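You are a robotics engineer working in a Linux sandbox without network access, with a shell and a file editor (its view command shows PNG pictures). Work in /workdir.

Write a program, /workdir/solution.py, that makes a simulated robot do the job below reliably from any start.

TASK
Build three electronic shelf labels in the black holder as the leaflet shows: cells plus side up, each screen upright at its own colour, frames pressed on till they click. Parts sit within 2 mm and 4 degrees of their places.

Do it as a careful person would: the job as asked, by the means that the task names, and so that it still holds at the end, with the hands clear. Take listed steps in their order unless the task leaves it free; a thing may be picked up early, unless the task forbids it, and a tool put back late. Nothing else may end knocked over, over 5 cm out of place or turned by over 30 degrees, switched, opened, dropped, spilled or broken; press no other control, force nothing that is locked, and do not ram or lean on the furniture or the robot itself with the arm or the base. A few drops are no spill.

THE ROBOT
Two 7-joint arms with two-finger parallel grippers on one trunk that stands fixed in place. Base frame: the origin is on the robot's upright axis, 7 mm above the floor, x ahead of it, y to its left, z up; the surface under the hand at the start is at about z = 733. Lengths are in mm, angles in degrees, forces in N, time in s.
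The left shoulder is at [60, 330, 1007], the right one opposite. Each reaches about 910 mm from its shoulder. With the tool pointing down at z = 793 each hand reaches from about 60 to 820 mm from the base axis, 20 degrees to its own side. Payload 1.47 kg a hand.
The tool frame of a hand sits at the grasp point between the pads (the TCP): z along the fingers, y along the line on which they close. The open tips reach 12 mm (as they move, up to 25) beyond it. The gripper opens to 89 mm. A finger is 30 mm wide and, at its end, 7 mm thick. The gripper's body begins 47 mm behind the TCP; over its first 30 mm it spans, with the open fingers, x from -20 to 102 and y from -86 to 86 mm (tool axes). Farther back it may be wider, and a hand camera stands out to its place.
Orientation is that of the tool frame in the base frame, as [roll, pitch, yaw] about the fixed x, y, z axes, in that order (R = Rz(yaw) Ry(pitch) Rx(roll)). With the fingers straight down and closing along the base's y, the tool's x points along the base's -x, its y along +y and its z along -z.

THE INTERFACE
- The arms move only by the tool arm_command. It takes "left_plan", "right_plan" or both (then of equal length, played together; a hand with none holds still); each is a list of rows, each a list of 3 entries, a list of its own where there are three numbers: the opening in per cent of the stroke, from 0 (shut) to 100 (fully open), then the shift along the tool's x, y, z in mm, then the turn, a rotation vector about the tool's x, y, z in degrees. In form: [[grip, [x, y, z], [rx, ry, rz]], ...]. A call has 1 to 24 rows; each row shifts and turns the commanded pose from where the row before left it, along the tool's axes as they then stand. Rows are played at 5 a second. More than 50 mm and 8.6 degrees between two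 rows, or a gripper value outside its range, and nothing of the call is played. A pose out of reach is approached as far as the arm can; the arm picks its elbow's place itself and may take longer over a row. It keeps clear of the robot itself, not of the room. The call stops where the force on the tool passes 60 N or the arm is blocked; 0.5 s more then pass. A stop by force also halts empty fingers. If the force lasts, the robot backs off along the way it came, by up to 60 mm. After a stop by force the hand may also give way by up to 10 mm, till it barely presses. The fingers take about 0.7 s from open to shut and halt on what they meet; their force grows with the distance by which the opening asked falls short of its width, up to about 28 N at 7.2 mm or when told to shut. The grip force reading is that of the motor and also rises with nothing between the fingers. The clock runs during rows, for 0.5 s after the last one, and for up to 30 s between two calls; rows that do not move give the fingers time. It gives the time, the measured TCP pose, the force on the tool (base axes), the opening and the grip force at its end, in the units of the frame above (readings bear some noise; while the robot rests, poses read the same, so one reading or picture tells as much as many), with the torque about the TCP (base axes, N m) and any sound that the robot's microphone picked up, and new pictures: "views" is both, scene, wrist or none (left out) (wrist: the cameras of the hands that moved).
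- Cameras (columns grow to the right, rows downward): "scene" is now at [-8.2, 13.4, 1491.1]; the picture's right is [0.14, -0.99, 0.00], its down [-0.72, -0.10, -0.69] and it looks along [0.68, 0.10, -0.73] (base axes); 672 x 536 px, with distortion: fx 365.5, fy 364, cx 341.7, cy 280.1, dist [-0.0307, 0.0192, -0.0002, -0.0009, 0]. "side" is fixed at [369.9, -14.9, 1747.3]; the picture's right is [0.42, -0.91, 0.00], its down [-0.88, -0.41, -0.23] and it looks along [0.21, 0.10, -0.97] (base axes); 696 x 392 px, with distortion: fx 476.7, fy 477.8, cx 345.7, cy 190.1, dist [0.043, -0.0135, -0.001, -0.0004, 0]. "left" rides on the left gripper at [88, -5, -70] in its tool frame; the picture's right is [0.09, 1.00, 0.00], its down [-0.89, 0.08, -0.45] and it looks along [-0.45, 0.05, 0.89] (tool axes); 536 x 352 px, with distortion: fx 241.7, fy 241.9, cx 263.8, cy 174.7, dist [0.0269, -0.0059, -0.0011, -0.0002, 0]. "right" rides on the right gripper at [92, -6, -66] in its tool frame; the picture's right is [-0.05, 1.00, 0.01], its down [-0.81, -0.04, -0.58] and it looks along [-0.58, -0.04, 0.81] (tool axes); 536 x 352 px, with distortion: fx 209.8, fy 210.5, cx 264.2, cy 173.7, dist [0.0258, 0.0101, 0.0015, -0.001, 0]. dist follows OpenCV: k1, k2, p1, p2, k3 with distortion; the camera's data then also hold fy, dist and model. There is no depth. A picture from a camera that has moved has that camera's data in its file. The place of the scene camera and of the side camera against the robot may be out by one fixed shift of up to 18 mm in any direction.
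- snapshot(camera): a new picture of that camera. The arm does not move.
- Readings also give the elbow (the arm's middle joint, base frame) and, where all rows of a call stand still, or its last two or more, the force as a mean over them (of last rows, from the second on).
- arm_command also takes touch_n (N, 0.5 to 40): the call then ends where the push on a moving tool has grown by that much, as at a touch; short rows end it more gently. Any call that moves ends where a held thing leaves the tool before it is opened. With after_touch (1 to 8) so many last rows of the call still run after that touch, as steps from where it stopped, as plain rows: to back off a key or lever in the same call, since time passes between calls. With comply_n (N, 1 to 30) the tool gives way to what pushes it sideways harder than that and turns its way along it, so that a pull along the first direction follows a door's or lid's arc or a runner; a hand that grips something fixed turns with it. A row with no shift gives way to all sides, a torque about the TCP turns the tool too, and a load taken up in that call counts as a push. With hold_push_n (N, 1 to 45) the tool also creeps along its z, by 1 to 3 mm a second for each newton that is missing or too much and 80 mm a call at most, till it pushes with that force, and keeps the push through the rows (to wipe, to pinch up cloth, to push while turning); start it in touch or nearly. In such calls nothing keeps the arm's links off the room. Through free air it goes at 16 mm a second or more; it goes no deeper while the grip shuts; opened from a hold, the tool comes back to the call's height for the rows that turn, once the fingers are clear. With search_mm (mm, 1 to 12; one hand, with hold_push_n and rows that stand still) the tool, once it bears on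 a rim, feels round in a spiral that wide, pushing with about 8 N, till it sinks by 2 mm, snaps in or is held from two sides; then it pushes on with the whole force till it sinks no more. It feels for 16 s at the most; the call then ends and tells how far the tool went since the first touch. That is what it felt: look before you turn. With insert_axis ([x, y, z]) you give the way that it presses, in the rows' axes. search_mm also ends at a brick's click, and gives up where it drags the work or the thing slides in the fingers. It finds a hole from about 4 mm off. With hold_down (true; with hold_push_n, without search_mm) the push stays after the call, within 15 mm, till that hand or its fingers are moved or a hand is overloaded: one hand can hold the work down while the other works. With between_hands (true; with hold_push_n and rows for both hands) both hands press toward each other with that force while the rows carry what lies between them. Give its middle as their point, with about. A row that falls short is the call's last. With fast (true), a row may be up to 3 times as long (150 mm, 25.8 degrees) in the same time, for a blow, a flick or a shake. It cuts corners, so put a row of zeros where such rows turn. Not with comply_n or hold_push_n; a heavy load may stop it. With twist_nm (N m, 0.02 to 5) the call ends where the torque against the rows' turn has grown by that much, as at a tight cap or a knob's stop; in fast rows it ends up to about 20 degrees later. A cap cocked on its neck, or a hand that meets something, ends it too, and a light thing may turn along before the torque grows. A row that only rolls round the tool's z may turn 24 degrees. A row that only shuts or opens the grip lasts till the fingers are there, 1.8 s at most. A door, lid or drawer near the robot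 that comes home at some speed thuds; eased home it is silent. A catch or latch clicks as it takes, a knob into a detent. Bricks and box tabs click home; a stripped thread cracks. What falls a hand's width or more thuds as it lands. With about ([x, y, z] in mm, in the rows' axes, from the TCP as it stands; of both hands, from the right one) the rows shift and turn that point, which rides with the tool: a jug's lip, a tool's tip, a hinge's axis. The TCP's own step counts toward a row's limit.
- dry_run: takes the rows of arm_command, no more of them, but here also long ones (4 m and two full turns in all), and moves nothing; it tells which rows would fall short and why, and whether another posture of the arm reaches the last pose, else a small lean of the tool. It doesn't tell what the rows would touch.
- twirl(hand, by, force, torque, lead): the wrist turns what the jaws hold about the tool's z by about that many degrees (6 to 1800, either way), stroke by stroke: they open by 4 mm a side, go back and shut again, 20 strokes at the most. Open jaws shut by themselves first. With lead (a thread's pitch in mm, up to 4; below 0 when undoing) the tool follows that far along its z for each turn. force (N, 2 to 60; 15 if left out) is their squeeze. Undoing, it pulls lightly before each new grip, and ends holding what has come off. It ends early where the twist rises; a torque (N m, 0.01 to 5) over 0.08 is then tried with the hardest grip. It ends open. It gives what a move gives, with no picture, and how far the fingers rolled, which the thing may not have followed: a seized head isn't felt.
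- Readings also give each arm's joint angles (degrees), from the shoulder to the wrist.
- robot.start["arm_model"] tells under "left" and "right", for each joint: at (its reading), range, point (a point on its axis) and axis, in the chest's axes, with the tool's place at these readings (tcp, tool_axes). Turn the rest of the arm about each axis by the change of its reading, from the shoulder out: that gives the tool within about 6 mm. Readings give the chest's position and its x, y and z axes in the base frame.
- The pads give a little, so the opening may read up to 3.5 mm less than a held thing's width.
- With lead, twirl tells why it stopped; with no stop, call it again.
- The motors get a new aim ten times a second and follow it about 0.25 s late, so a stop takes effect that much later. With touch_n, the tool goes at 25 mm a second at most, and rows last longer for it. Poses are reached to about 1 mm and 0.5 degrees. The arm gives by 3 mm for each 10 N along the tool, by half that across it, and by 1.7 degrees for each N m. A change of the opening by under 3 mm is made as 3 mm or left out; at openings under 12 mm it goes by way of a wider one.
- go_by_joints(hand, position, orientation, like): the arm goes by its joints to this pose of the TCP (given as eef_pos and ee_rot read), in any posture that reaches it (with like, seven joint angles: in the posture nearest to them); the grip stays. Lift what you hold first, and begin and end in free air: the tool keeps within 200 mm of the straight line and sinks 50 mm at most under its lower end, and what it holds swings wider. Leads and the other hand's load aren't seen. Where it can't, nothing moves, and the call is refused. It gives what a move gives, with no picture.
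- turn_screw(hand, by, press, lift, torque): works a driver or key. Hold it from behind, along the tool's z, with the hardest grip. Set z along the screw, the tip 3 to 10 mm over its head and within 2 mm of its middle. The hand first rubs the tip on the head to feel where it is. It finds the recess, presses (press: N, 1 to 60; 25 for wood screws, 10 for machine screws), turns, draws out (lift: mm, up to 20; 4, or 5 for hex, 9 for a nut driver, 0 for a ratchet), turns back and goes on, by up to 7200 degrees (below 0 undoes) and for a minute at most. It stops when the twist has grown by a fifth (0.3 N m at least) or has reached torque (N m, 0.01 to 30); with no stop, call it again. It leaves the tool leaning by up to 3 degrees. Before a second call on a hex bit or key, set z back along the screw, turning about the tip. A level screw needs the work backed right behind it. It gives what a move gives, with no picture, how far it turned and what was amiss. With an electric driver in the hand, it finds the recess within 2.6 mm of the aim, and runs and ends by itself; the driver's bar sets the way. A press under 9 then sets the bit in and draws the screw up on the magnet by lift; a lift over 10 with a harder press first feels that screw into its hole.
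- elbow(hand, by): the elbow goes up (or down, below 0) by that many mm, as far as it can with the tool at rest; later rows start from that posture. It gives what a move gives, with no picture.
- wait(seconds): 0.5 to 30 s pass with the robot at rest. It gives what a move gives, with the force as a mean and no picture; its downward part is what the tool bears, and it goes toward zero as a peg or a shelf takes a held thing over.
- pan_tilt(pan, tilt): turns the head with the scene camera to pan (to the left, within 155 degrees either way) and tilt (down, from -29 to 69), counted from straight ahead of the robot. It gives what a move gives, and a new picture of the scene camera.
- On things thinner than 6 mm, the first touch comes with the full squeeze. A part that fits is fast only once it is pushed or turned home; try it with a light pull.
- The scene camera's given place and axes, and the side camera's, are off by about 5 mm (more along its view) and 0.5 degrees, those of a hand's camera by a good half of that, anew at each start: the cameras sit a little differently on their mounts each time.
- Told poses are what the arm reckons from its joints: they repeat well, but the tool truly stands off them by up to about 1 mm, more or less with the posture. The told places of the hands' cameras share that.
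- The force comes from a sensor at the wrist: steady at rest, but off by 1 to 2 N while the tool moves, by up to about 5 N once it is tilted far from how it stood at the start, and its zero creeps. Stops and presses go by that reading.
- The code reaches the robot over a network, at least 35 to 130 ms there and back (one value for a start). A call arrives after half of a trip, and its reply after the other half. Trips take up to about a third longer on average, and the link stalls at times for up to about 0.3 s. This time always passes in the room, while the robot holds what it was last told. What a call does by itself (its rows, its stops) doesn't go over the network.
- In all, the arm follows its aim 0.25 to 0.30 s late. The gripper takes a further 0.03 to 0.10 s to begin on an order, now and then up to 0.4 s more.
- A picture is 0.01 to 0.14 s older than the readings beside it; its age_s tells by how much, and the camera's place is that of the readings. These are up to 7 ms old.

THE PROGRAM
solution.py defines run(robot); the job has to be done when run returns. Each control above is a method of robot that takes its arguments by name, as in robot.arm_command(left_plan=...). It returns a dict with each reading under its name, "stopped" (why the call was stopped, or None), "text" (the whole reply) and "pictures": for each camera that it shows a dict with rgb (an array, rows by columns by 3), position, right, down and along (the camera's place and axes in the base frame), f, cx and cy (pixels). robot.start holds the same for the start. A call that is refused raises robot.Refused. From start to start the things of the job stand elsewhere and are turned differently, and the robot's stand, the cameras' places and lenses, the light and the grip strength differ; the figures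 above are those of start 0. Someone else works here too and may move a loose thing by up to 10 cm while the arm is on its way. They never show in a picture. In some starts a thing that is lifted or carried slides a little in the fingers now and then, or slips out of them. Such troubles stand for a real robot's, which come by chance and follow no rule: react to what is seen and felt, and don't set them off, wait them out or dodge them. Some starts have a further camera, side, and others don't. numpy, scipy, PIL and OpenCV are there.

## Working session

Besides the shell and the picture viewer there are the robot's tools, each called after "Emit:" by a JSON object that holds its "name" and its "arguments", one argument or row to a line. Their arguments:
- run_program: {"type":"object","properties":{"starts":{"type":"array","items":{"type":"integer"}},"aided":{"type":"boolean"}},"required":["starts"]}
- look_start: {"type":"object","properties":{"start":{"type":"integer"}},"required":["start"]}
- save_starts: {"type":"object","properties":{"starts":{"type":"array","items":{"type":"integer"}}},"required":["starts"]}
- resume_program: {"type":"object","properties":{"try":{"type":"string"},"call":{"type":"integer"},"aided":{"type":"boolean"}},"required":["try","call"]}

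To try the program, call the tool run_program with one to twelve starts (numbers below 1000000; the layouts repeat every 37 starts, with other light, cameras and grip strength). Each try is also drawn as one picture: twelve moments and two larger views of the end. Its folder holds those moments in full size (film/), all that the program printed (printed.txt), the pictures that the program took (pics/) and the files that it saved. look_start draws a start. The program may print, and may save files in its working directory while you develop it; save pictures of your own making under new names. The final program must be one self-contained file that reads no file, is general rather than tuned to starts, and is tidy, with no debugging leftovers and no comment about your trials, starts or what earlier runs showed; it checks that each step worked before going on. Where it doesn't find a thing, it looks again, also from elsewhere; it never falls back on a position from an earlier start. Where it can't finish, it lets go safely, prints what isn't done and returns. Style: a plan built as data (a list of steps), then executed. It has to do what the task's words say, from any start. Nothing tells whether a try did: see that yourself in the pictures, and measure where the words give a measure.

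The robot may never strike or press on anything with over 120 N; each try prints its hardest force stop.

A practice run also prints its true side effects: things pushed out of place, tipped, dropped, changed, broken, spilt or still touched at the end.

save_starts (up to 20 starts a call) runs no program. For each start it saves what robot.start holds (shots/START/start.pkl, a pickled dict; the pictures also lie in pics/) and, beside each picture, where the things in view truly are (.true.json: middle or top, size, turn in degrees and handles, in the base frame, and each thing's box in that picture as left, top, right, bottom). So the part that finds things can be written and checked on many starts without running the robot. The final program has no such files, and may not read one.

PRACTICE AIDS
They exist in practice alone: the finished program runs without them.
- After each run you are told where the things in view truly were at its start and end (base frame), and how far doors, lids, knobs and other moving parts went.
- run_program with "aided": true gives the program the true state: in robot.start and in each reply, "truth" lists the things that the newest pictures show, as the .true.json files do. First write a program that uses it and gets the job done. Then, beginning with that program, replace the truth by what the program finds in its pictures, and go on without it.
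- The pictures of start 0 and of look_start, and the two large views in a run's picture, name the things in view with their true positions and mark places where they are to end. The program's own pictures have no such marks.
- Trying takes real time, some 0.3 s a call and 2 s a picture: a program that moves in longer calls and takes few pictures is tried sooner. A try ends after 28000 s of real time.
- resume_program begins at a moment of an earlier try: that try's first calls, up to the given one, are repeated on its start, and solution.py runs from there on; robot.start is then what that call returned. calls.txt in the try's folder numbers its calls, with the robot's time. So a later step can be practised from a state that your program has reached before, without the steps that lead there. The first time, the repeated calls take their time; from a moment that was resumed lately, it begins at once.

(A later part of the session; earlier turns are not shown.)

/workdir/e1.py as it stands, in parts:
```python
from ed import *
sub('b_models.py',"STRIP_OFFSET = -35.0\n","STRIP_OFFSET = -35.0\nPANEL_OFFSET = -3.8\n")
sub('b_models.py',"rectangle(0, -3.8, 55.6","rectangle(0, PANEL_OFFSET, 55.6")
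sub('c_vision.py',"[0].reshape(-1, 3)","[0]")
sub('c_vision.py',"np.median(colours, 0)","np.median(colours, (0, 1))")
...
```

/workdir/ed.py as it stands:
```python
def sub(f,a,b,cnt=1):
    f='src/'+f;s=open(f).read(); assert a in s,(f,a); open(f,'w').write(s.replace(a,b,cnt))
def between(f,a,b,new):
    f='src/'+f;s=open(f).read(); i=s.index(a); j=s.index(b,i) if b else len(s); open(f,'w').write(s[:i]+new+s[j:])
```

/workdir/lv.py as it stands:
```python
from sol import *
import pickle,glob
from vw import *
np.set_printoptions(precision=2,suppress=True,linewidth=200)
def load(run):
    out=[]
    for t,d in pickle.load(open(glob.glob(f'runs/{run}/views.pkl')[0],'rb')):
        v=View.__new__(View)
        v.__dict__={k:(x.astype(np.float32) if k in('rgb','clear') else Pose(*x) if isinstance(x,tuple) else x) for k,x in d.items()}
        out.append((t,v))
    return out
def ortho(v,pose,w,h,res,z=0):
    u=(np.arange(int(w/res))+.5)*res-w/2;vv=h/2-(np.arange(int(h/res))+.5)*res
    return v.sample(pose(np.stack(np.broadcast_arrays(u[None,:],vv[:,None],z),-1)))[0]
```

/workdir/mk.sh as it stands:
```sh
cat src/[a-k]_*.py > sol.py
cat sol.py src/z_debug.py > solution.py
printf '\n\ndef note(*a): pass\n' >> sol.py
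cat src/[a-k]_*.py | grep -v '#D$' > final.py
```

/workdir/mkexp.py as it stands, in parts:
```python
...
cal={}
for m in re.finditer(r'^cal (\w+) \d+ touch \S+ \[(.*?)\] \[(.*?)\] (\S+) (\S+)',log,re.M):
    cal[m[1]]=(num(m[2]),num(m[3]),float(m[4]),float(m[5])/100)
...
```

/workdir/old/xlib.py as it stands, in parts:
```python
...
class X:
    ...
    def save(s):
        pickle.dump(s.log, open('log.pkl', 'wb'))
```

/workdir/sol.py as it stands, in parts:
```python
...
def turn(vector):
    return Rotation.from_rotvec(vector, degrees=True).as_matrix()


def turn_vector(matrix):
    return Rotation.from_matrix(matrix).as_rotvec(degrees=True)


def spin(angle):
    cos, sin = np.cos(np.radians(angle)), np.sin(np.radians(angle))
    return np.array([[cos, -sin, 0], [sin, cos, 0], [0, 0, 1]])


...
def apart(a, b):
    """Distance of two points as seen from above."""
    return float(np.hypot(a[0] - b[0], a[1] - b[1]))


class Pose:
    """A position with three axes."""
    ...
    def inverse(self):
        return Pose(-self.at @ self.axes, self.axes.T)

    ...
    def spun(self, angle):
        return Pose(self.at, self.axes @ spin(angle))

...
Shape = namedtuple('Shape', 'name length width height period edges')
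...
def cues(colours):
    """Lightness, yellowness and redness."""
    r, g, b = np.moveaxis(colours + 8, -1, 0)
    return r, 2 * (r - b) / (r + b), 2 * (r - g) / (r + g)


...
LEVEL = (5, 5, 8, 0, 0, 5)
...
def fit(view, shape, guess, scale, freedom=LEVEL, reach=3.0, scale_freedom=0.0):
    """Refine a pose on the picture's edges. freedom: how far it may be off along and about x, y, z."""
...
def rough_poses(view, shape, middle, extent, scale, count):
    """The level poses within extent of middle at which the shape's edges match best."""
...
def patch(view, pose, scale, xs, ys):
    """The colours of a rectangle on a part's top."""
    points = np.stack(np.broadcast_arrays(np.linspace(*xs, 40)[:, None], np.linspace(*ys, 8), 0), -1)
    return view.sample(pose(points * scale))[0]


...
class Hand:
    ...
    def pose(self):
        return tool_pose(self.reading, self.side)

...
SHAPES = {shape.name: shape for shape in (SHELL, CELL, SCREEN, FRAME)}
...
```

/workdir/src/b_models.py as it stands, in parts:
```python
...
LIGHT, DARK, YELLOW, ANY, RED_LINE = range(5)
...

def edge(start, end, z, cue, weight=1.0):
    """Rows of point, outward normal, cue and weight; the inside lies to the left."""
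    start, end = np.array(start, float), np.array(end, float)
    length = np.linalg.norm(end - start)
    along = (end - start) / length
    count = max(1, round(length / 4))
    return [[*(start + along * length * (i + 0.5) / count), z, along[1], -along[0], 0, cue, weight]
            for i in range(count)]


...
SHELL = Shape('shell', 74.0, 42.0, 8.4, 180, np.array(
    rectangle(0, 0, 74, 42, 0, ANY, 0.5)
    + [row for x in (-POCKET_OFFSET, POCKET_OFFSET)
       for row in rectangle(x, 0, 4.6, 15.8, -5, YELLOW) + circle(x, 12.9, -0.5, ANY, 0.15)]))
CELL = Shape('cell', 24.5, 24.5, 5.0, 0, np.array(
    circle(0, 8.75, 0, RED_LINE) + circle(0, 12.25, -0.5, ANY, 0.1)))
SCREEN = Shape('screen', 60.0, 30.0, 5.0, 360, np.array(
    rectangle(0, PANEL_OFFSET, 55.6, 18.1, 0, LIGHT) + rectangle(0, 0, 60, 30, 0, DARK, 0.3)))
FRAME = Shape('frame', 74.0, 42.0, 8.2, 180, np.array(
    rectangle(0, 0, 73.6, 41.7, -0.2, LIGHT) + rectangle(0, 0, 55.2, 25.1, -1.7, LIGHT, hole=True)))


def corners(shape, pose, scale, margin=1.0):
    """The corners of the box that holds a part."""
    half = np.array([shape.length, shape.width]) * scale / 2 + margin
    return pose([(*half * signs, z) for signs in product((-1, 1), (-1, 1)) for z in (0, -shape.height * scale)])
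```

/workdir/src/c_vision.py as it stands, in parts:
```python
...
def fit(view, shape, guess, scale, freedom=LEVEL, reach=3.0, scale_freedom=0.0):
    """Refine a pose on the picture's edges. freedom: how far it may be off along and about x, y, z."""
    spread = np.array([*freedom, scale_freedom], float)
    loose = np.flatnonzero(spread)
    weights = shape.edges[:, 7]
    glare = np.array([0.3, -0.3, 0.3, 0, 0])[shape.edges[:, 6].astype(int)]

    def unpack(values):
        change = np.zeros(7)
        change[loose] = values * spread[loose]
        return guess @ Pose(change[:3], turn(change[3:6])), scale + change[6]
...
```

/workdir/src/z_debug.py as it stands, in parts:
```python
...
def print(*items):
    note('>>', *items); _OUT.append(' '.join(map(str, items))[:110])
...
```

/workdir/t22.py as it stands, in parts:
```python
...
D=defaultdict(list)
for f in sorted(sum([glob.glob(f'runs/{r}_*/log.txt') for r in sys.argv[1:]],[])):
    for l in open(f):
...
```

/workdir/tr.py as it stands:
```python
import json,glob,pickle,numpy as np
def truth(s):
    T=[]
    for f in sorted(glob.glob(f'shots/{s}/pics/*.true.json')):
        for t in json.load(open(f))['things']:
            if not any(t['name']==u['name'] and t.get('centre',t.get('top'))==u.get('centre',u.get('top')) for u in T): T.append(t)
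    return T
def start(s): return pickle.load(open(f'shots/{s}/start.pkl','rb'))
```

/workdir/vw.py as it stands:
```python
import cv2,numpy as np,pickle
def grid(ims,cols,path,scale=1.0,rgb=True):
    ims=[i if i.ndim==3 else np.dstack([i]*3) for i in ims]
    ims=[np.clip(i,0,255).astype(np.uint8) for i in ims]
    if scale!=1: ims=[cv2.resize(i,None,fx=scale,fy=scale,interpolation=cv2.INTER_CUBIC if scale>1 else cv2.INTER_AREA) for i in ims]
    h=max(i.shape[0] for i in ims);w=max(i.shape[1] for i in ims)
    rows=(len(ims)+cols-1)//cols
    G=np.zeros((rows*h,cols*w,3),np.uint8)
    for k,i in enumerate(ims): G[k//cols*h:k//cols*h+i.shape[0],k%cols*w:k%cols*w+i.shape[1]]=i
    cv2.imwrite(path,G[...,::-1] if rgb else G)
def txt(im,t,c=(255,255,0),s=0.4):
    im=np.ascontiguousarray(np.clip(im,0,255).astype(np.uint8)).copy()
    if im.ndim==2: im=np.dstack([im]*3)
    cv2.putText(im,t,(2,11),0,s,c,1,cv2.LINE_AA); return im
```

View /workdir/v/a.png

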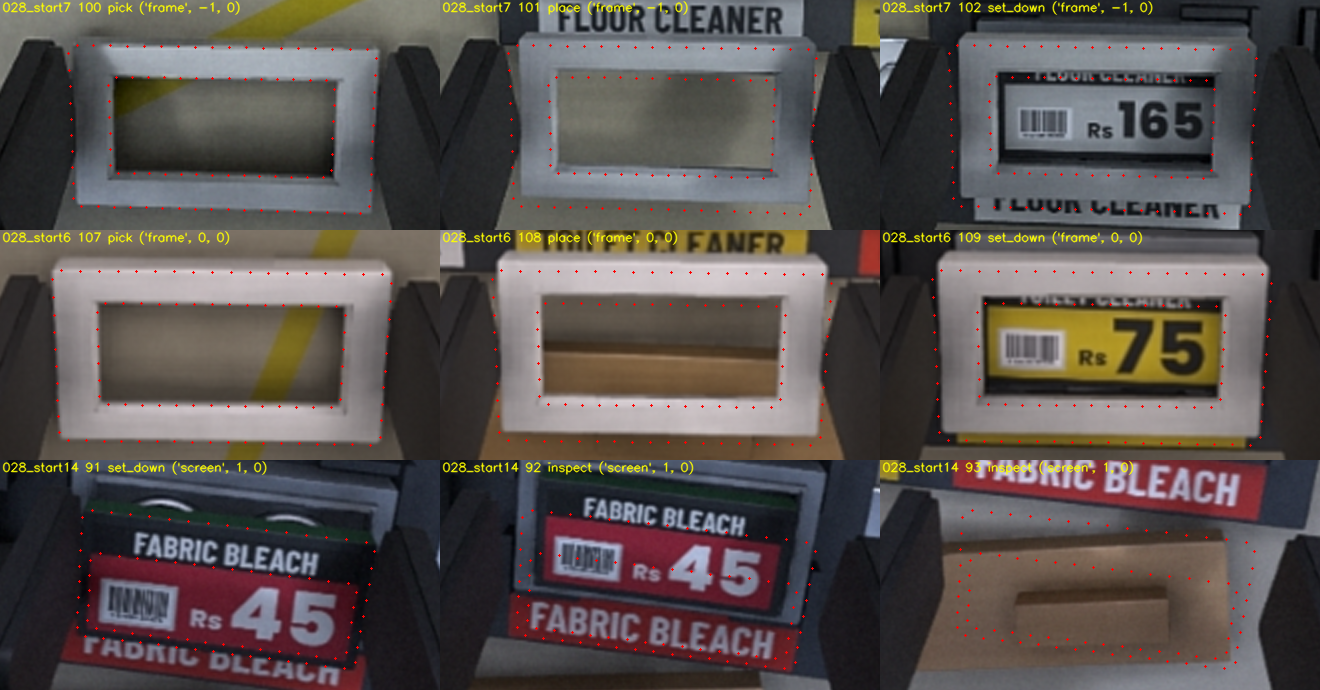

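```bash
cd /workdir && cat > e2.py <<'E'
from ed import *
between('b_models.py','def edge(','Shape =','''def edge(start, end, z, cue, weight=1.0, wall=0.0):
    """Rows of point, outward normal, cue, weight and the height of the wall below; the inside lies to the left."""
    start, end = np.array(start, float), np.array(end, float)
    length = np.linalg.norm(end - start)
    along = (end - start) / length
    count = max(1, round(length / 4))
    return [[*(start + along * length * (i + 0.5) / count), z, along[1], -along[0], 0, cue, weight, wall]
            for i in range(count)]


def rectangle(x, y, width, depth, z, cue, weight=1.0, wall=0.0, hole=False):
    corners = [(x + sx * width / 2, y + sy * depth / 2) for sx, sy in ((-1, -1), (1, -1), (1, 1), (-1, 1))]
    if hole:
        corners.reverse()
    return [row for i in range(4) for row in edge(corners[i - 1], corners[i], z, cue, weight, wall)]


def circle(x, radius, z, cue, weight=1.0, wall=0.0):
    return [[x + radius * np.cos(a), radius * np.sin(a), z, np.cos(a), np.sin(a), 0, cue, weight, wall]
            for a in np.arange(20) * np.pi / 10]


''')
sub('b_models.py',"rectangle(0, 0, 73.6, 41.7, -0.2, LIGHT) +","rectangle(0, 0, 73.6, 41.7, -0.2, LIGHT, wall=8.0) +")
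sub('b_models.py',"rectangle(0, 0, 74, 42, 0, ANY, 0.5)","rectangle(0, 0, 74, 42, 0, ANY, 0.5, wall=8.4)")
sub('b_models.py',"def corners(",'''def silhouette(shape, pose, eye):
    """The shape as it shows from eye against any background: walls that face the eye end at their foot."""
    edges = shape.edges.copy()
    facing = ((pose.inverse()(eye) - edges[:, :3]) * edges[:, 3:6]).sum(1) > 0
    edges[:, 2] -= facing * edges[:, 8]
    if shape is FRAME:
        edges[:, 6] = ANY
    return shape._replace(edges=edges)


def corners(''')
E
python e2.py; sh mk.sh; cat > t23.py <<'E'
from lv import *
import sys,time
def inhand(v,shape,E,k):
    sil=silhouette(shape,E,v.camera.at)
    F=[fit(v,sil,E@Pose((0,y,z),turn((t,0,0))),k,(.5,3,3,8,.7,.7),2) for (y,z),t in product(((0,0),(0,-3),(0,-6),(3,0),(-3,0)),(0,-10,10))]
    return max(F,key=lambda f:f.quality)
if __name__=='__main__':
  D={}
  for run in sorted(glob.glob('runs/028_*')):
    V=load(run[5:])
    for i,(t,v) in enumerate(V):
        if t!='place': continue
        c=v.ctx;shape=SHAPES[c['seat'][0]];R=[]
        for j in(i-1,i,i+1):
            if j>i and V[j][0]!='set_down': continue
            w=V[j][1];E=w.tool@Pose(*c['grip']).inverse();f=inhand(w,shape,E,c['scale']);o=E.inverse()@f.pose
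            R.append([f.quality,*o.at,turn_vector(o.axes)[0]]);D.setdefault((shape.name,j-i),[]).append(R[-1])
        R=np.array(R)
        if (R[:,0]<.6).any() or (abs(R[:,2:])>(1.3,1.6,3)).any(): print(run[14:],i,shape.name,*R.round(1)[:,[0,2,3,4]].tolist())
  for k,x in D.items(): x=np.array(x);print(k,len(x),np.median(x,0),1.48*np.median(abs(x-np.median(x,0)),0))
E
time python t23.py
```

```text
13 55 cell [1.0, -0.2, -0.7, -55.8] [1.0, 0.2, 0.2, 0.7]
13 61 cell [1.0, 0.2, 0.3, 0.2] [1.0, 0.2, -0.1, -35.2]
13 73 cell [1.0, 0.1, 0.1, -0.0] [1.0, 0.3, -0.6, -40.5]
13 90 screen [1.0, -0.3, 0.7, 0.2] [1.0, -0.3, -1.8, -2.2] [1.0, -0.3, -1.7, -1.8]
13 107 screen [1.0, 0.4, -0.3, 0.4] [1.0, 0.3, -0.3, 0.1] [0.9, 0.8, 0.2, -5.7]
13 128 frame [0.8, -0.2, -1.6, 3.8] [0.8, -0.3, -2.6, 4.8] [0.9, 0.3, -2.3, -0.5]
14 32 shell [0.8, -0.7, 0.8, 0.2] [0.8, -1.6, 0.1, 4.1] [0.7, 0.1, 0.2, 1.2]
14 97 frame [0.7, -3.7, -0.5, 1.7] [0.6, -0.1, -1.0, -0.8] [0.8, -0.1, -0.1, -1.3]
14 104 frame [0.6, 3.9, -0.8, -1.5] [0.8, 0.3, -0.4, 1.2] [0.7, 0.5, -0.5, 2.9]
3 36 shell [0.9, 3.6, 0.3, -0.4] [0.8, 3.4, 0.7, -0.3] [0.9, 3.3, 0.5, 0.1]
3 84 screen [1.0, -1.3, -1.6, -0.6] [1.0, -1.4, -0.9, -0.4] [1.0, -1.9, -1.6, -0.7]
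6 29 shell [0.7, 2.6, 0.0, -13.7] [0.9, -0.0, -0.1, 1.3] [0.9, -0.0, -0.0, 0.3]
6 36 shell [0.8, -0.3, 0.1, -6.6] [0.9, 0.1, -0.8, -0.4] [0.9, -0.1, -0.4, -0.2]
6 87 screen [1.0, 1.4, 1.3, -4.4] [1.0, -0.5, -0.2, -0.0] [1.0, -0.5, -0.2, -0.7]
6 108 frame [0.9, 0.3, -0.6, -1.4] [0.9, -0.5, -3.5, 3.2] [0.8, 0.2, -4.3, 4.7]
6 115 frame [0.7, 0.1, -0.5, 0.1] [0.9, -0.7, -3.6, 4.5] [0.9, -0.5, -4.2, 4.0]
7 22 shell [0.8, 0.8, -1.9, 2.3] [0.8, -0.8, 0.7, 2.3] [0.8, -0.3, -0.1, -0.7]
7 29 shell [0.7, 0.9, -1.7, 2.4] [0.8, -0.5, 0.4, 1.8] [0.8, 0.6, -0.2, 1.5]
7 101 frame [0.8, -0.2, -0.6, 0.4] [0.8, 0.6, -4.1, -3.6] [0.8, -0.1, -4.1, -0.7]
7 108 frame [0.8, 0.4, -0.6, 0.9] [0.8, 0.4, -0.3, 0.6] [0.8, 3.4, -1.6, 1.2]
8 29 shell [0.9, 1.7, 0.7, -0.7] [0.9, 1.7, 0.8, -0.4] [0.9, 2.0, 0.5, -1.0]
8 36 shell [0.9, 1.8, 0.7, -1.4] [0.9, 1.9, 0.3, -0.1] [0.8, 1.6, 0.5, -0.5]
8 61 cell [1.0, 1.0, 1.6, 2.0] [1.0, 0.6, 0.6, 0.1]
8 100 frame [0.6, -0.0, -0.3, 0.5] [0.7, -3.4, 3.0, 3.6] [0.8, 0.8, -0.8, 0.0]
9 22 shell [0.8, -0.1, -0.5, -0.4] [0.8, -1.5, 0.4, 3.0] [0.8, -0.6, 0.4, -0.8]
('shell', -1) 23 [ 0.88 -0.21  0.08 -0.35 -0.52] [0.06 0.45 0.54 0.66 0.64]
('shell', 0) 23 [ 0.83 -0.3   0.    0.01 -0.16] [0.06 0.26 0.65 0.66 0.73]
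('shell', 1) 23 [ 0.87 -0.25 -0.02 -0.12 -0.14] [0.06 0.24 0.44 0.44 0.82]
('cell', -1) 41 [0.97 0.3  0.12 0.32 0.13] [0.01 0.21 0.39 0.57 0.26]
('cell', 0) 41 [0.97 0.27 0.09 0.28 0.05] [0.01 0.27 0.38 0.49 0.6 ]
('screen', -1) 18 [ 0.99  0.21 -0.03 -0.13  0.25] [0.   0.27 0.3  0.7  0.29]
('screen', 0) 18 [ 0.98  0.15 -0.18 -0.28  0.13] [0.02 0.23 0.46 0.74 0.38]
('screen', 1) 18 [ 0.99  0.11 -0.3  -0.25  0.06] [0.01 0.34 0.31 0.49 0.78]
('frame', -1) 18 [ 0.77 -0.14  0.08 -0.57  0.34] [0.09 0.31 0.43 0.34 0.61]
('frame', 0) 18 [ 0.83 -0.1  -0.15 -0.77  1.04] [0.06 0.35 0.38 0.64 1.46]
('frame', 1) 18 [ 0.84 -0.32  0.39 -1.16  0.99] [0.09 0.29 0.35 0.73 1.74]
real	0m41.426s
user	0m40.613s
sys	0m0.936s
```

```bash
cd /workdir && cat > t24.py <<'E'
from lv import *
S=[]
for run in sorted(glob.glob('runs/028_*')):
    V=load(run[5:])
    for i,(t,v) in enumerate(V):
        if t=='place': S.append((run[14:],i,v.ctx['seat'][0],[V[j][1] for j in(i-1,i,i+1) if j<=i or V[j][0]=='set_down']))
pickle.dump(S,open('inhand.pkl','wb'))
ims=[]
for name in('frame','shell'):
  for j in range(3):
    A=[]
    for r,i,kind,W in S:
        if kind!=name or (r,i) in(('6',108),('6',115),('7',101),('3',36)): continue
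        w=W[j];c=w.ctx;G=Pose(*c['grip']);k=c['scale']
        if abs(180-G.tilt-20)>6: continue
        E=w.tool@G.inverse()
        if E.inverse()(w.camera.at)[1]<0: E=E.spun(180)
        A.append(ortho(w,E,88*k+.001,60*k+.001,.2*k));eye=E.inverse()(w.camera.at)
    im=txt(np.mean(A,0)*1.3,f'{name} {len(A)} {eye.round()}')
    for x in(-36.8,36.8):
        for y in(-20.85,20.85): cv2.circle(im,(int(220+x*5),int(150-y*5)),1,(255,0,0),-1)
    ims.append(im)
grid(ims,3,'v/a.png')
E
python t24.py
```

```text
(no output)
```

View /workdir/v/a.png

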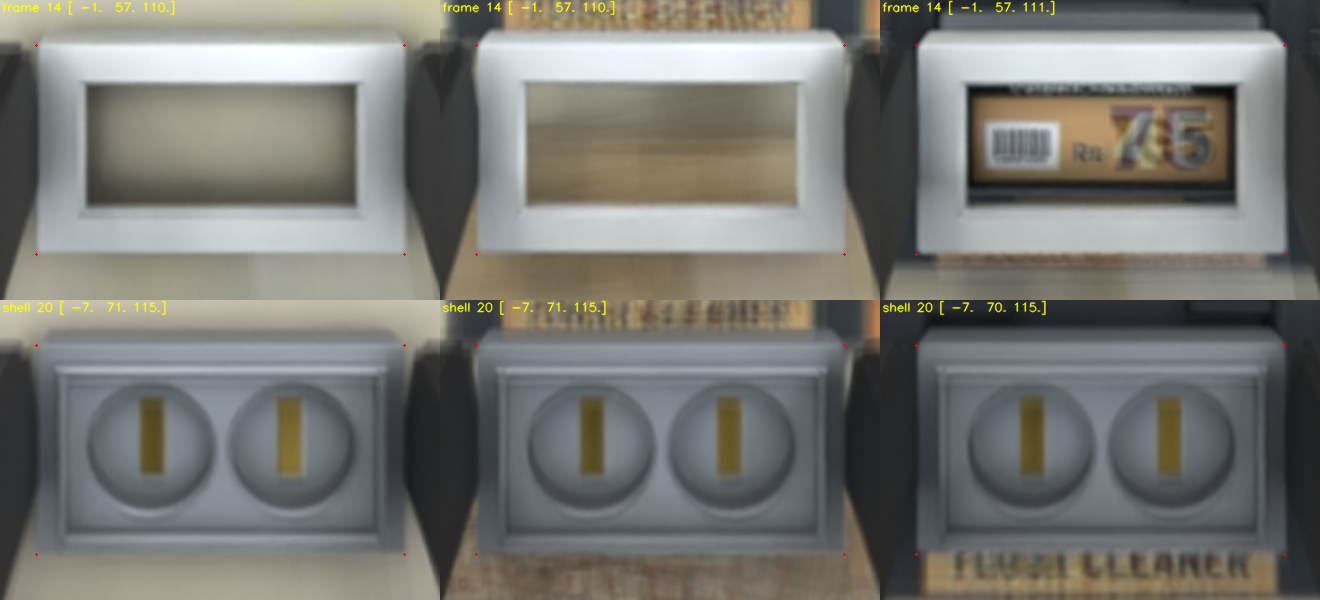

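```bash
cd /workdir && cat > e3.py <<'E'
from ed import *
between('b_models.py','def silhouette(','def corners(','''def silhouette(shape, pose, eye):
    """The shape as it shows from eye: walls that face the eye end at their foot."""
    edges = shape.edges.copy()
    edges[:, 2] -= edges[:, 8] * (((pose.inverse()(eye) - edges[:, :3]) * edges[:, 3:6]).sum(1) > 0)
    return shape._replace(edges=edges)


''')
sub('b_models.py',"wall=8.0) + rectangle(0, 0, 55.2, 25.1, -1.7, LIGHT, hole","wall=8.4)\n    + rectangle(0, 0, 55.2, 25.1, -1.7, LIGHT, wall=0.6, hole")
sub('c_vision.py',"    spread = np.array([*freedom","    shape = silhouette(shape, guess, view.camera.at)\n    spread = np.array([*freedom")
E
python e3.py; sh mk.sh; cat > t25.py <<'E'
from lv import *
S=pickle.load(open('inhand.pkl','rb'))
e=FRAME.edges.copy();e[:,6]=ANY;FA=FRAME._replace(edges=e)
def est(v,shape,E,k):
    F=[fit(v,shape,E@Pose((0,0,z),turn((t,0,0))),k,(.5,1,2,5,.5,.5),1.5) for z,t in product((0,-2.5,-5),(0,-8,8))]
    def score(f):
        o=E.inverse()@f.pose
        return f.quality-.02*abs(o.at[1])-.003*o.tilt
    return max(F,key=score)
rng=np.random.default_rng(0)
for name,shape in(('frame',FRAME),('frame',FA),('shell',SHELL),('screen',SCREEN),('cell',CELL)):
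  for j in(1,2):
    R=[]
    for r,i,kind,W in S:
        if kind!=name or j>=len(W) or (r,i) in(('6',108),('6',115),('7',101),('3',36),('8',29),('8',36)): continue
        w=W[j];c=w.ctx;E=w.tool@Pose(*c['grip']).inverse()
        for n in range(2):
            f=est(w,shape,E@Pose((0,rng.uniform(-1,1),rng.uniform(0,5)),turn((rng.uniform(-6,6),0,0))),c['scale']);o=E.inverse()@f.pose
            R.append([f.quality,*o.at,*turn_vector(o.axes)])
    R=np.array(R);print(name,shape is FA,j,'qmin %.2f'%R[:,0].min(),'mean',R.mean(0)[:5],'sd',R.std(0)[1:],'max',abs(R).max(0)[1:5])
E
time python t25.py
```

```text
frame False 1 qmin 0.64 mean [ 0.76 -0.31 -0.07 -0.01  0.42] sd [0.38 0.31 0.77 1.16 0.17 0.24] max [1.08 0.76 1.29 2.42]
frame False 2 qmin 0.73 mean [ 0.84 -0.27  0.28 -0.44  0.4 ] sd [0.3  0.36 0.63 2.12 0.19 0.25] max [0.77 0.99 2.12 4.84]
frame True 1 qmin 0.65 mean [ 0.79 -0.22 -0.07 -0.25  0.23] sd [0.28 0.24 0.8  1.86 0.15 0.24] max [0.61 0.59 2.61 4.78]
frame True 2 qmin 0.72 mean [ 0.81 -0.3   0.37 -0.58 -0.06] sd [0.33 0.36 0.55 1.38 0.13 0.25] max [1.03 0.97 2.21 3.58]
shell False 1 qmin 0.75 mean [ 0.83 -0.24 -0.13  0.03 -0.21] sd [0.33 0.52 0.54 1.74 0.16 0.15] max [0.99 1.69 1.24 9.8 ]
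shell False 2 qmin 0.76 mean [ 0.87 -0.26 -0.14 -0.16 -0.22] sd [0.24 0.4  0.46 0.99 0.15 0.16] max [0.83 0.88 1.32 2.93]
screen False 1 qmin 0.90 mean [ 0.97  0.22 -0.04  0.03  0.21] sd [0.29 0.37 0.84 0.89 0.12 0.15] max [0.89 1.18 3.14 2.42]
screen False 2 qmin 0.87 mean [ 0.97  0.22 -0.05 -0.11  0.16] sd [0.35 0.46 0.79 0.8  0.11 0.15] max [0.9  1.3  2.9  1.69]
cell False 1 qmin 0.94 mean [ 0.97  0.28  0.06  0.25 -0.07] sd [0.29 0.39 0.97 1.4  0.03 0.  ] max [1.05 0.84 2.6  4.55]Traceback (most recent call last):
  File "/workdir/t25.py", line 20, in <module>
    R=np.array(R);print(name,shape is FA,j,'qmin %.2f'%R[:,0].min(),'mean',R.mean(0)[:5],'sd',R.std(0)[1:],'max',abs(R).max(0)[1:5])
                                                       ~^^^^^
IndexError: too many indices for array: array is 1-dimensional, but 2 were indexed

real	0m37.255s
user	0m34.300s
sys	0m3.100s
```

```bash
cd /workdir && cat > t26.py <<'E'
from lv import *
V=load('028_start2');I=[i for i,(t,v) in enumerate(V) if t=='survey']
ims=[V[I[0]][1].rgb]
W=load('028_start9');v=W[35][1];ims.append(v.rgb)
f=fit(v,SHELL,Pose(*v.ctx['start']),v.ctx['scale'],LEVEL,4);print(f.quality)
grid(ims,2,'v/a.png',1.2)
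E
python t26.py
```

```text
0.8766360688329349
```

View /workdir/v/a.png

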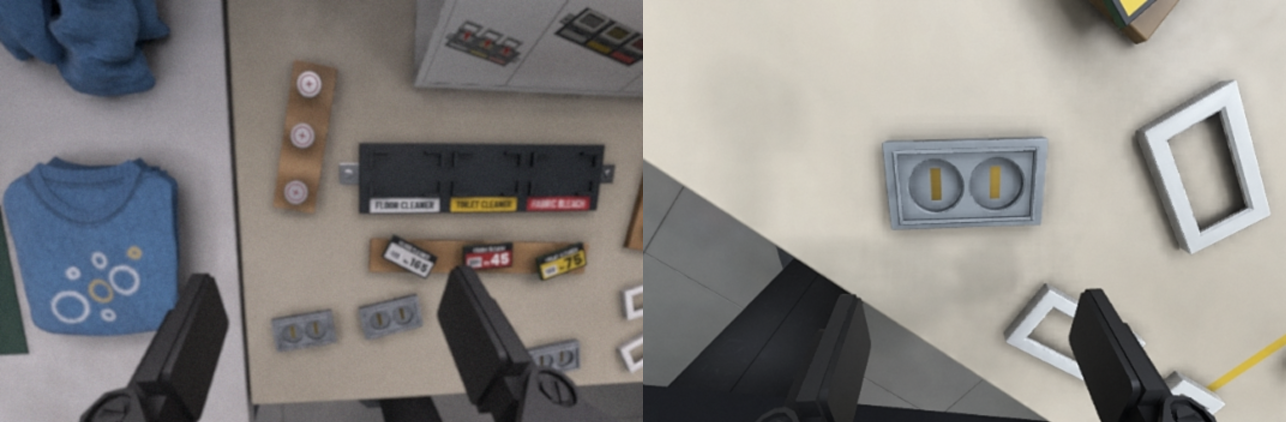

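```bash
cd /workdir && cat > t27.py <<'E'
from lv import *
from tr import *
DISC=Shape('cell',24.5,24.5,5,0,np.array(circle(0,12.25,-.5,ANY,1.0,0)))
R=[]
for run in sorted(glob.glob('runs/028_*')+glob.glob('runs/022_*')):
    s=int(run.split('start')[1]);V=load(run[5:]);C=[t['centre'] for t in truth(s) if t['name']=='coin cell']
    W=[v for t,v in V if t=='survey'][:5]
    if run[5:8]=='022' and s in(8,13,14): continue
    import re
    m=re.findall(r'^cal (\w+) \d+ touch \S+ \[(.*?)\] \[(.*?)\] (\S+) (\S+)',open(run+'/log.txt').read(),re.M)[0]
    H=Pose([float(x) for x in m[2].split()],spin(float(m[3])));k=float(m[4])/100
    for n,v in enumerate(W):
        mid=np.append(v.camera.at[:2],H.at[2]+11)
        P=rough_poses(v,CELL,mid,290,k,8)+rough_poses(v,DISC,mid,290,k,12)
        for p in P:
            a=fit(v,CELL,p,k,(2,2,1,0,0,0),2);b=fit(v,DISC,p,k,(2,2,1,0,0,0),2)
            col=patch(v,p,k,(-7,7),(-7,7)).mean((0,1));l,y,r=cues(col)
            d=[apart(p.at,c) for c in C]
            R.append((s,np.argmin(d) if min(d)<8 else -1,a.quality,b.quality,l/np.median(v.rgb[...,0]),y,r,*p.at[:2]))
R=np.array(R);np.save('cells.npy',R)
E
time python t27.py; cat > t28.py <<'E'
import numpy as np
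np.set_printoptions(precision=2,suppress=True,linewidth=200)
R=np.load('cells.npy');T=R[:,1]>=0
print(np.percentile(R[T][:,2:7],(0,5,50,95,100),axis=0))
sc=(R[:,2]+R[:,3])/2
for s in set(R[:,0]):
    m=R[:,0]==s
    F=R[m&~T];f=sc[m&~T];i=f.argmax()
    print(int(s),np.array([sc[m&(R[:,1]==c)].max(initial=0) for c in range(6)]),'false %.2f'%f[i],F[i,2:])
E
python t28.py
```

```text
[[ 0.21  0.63  0.77 -0.23 -0.06]
 [ 0.53  0.72  1.01 -0.18 -0.04]
 [ 0.87  0.98  1.37  0.03  0.04]
 [ 0.97  0.99  1.98  0.19  0.12]
 [ 0.98  1.    2.13  0.23  0.17]]
1 [0.98 0.97 0.96 0.98 0.95 0.97] false 0.57 [  0.47   0.66   0.72  -0.38  -0.16 560.46 455.74]
2 [0.72 0.89 0.68 0.91 0.72 0.89] false 0.55 [  0.59   0.5    1.15   0.12   0.16 637.89 121.56]
3 [0.88 0.78 0.87 0.79 0.9  0.82] false 0.62 [  0.5    0.74   0.63  -0.56  -0.34 672.75 382.61]
4 [0.96 0.91 0.96 0.95 0.96 0.83] false 0.56 [  0.46   0.66   0.86  -0.19  -0.16 530.73 487.86]
6 [0.92 0.91 0.92 0.89 0.71 0.91] false 0.53 [  0.52   0.54   1.1   -0.36  -0.24 715.84 302.03]
7 [0.92 0.95 0.95 0.95 0.92 0.94] false 0.59 [  0.46   0.72   0.65  -0.56  -0.3  520.91 491.99]
8 [0.94 0.9  0.89 0.89 0.94 0.81] false 0.58 [   0.59    0.57    1.36    0.36    0.29  562.42 -147.5 ]
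9 [0.91 0.92 0.92 0.92 0.93 0.93] false 0.56 [  0.42   0.7    0.76  -0.51  -0.27 756.77 151.41]
13 [0.95 0.93 0.94 0.93 0.94 0.92] false 0.59 [  0.48   0.69   0.77  -0.27  -0.16 601.75 530.56]
14 [0.94 0.92 0.94 0.91 0.92 0.84] false 0.60 [  0.5    0.7    0.8   -0.58  -0.3  693.97 -12.86]
21 [0.97 0.93 0.98 0.93 0.91 0.94] false 0.62 [  0.56   0.67   1.    -0.19  -0.14 589.14 430.71]
real	0m20.606s
user	0m19.842s
sys	0m1.205s
```

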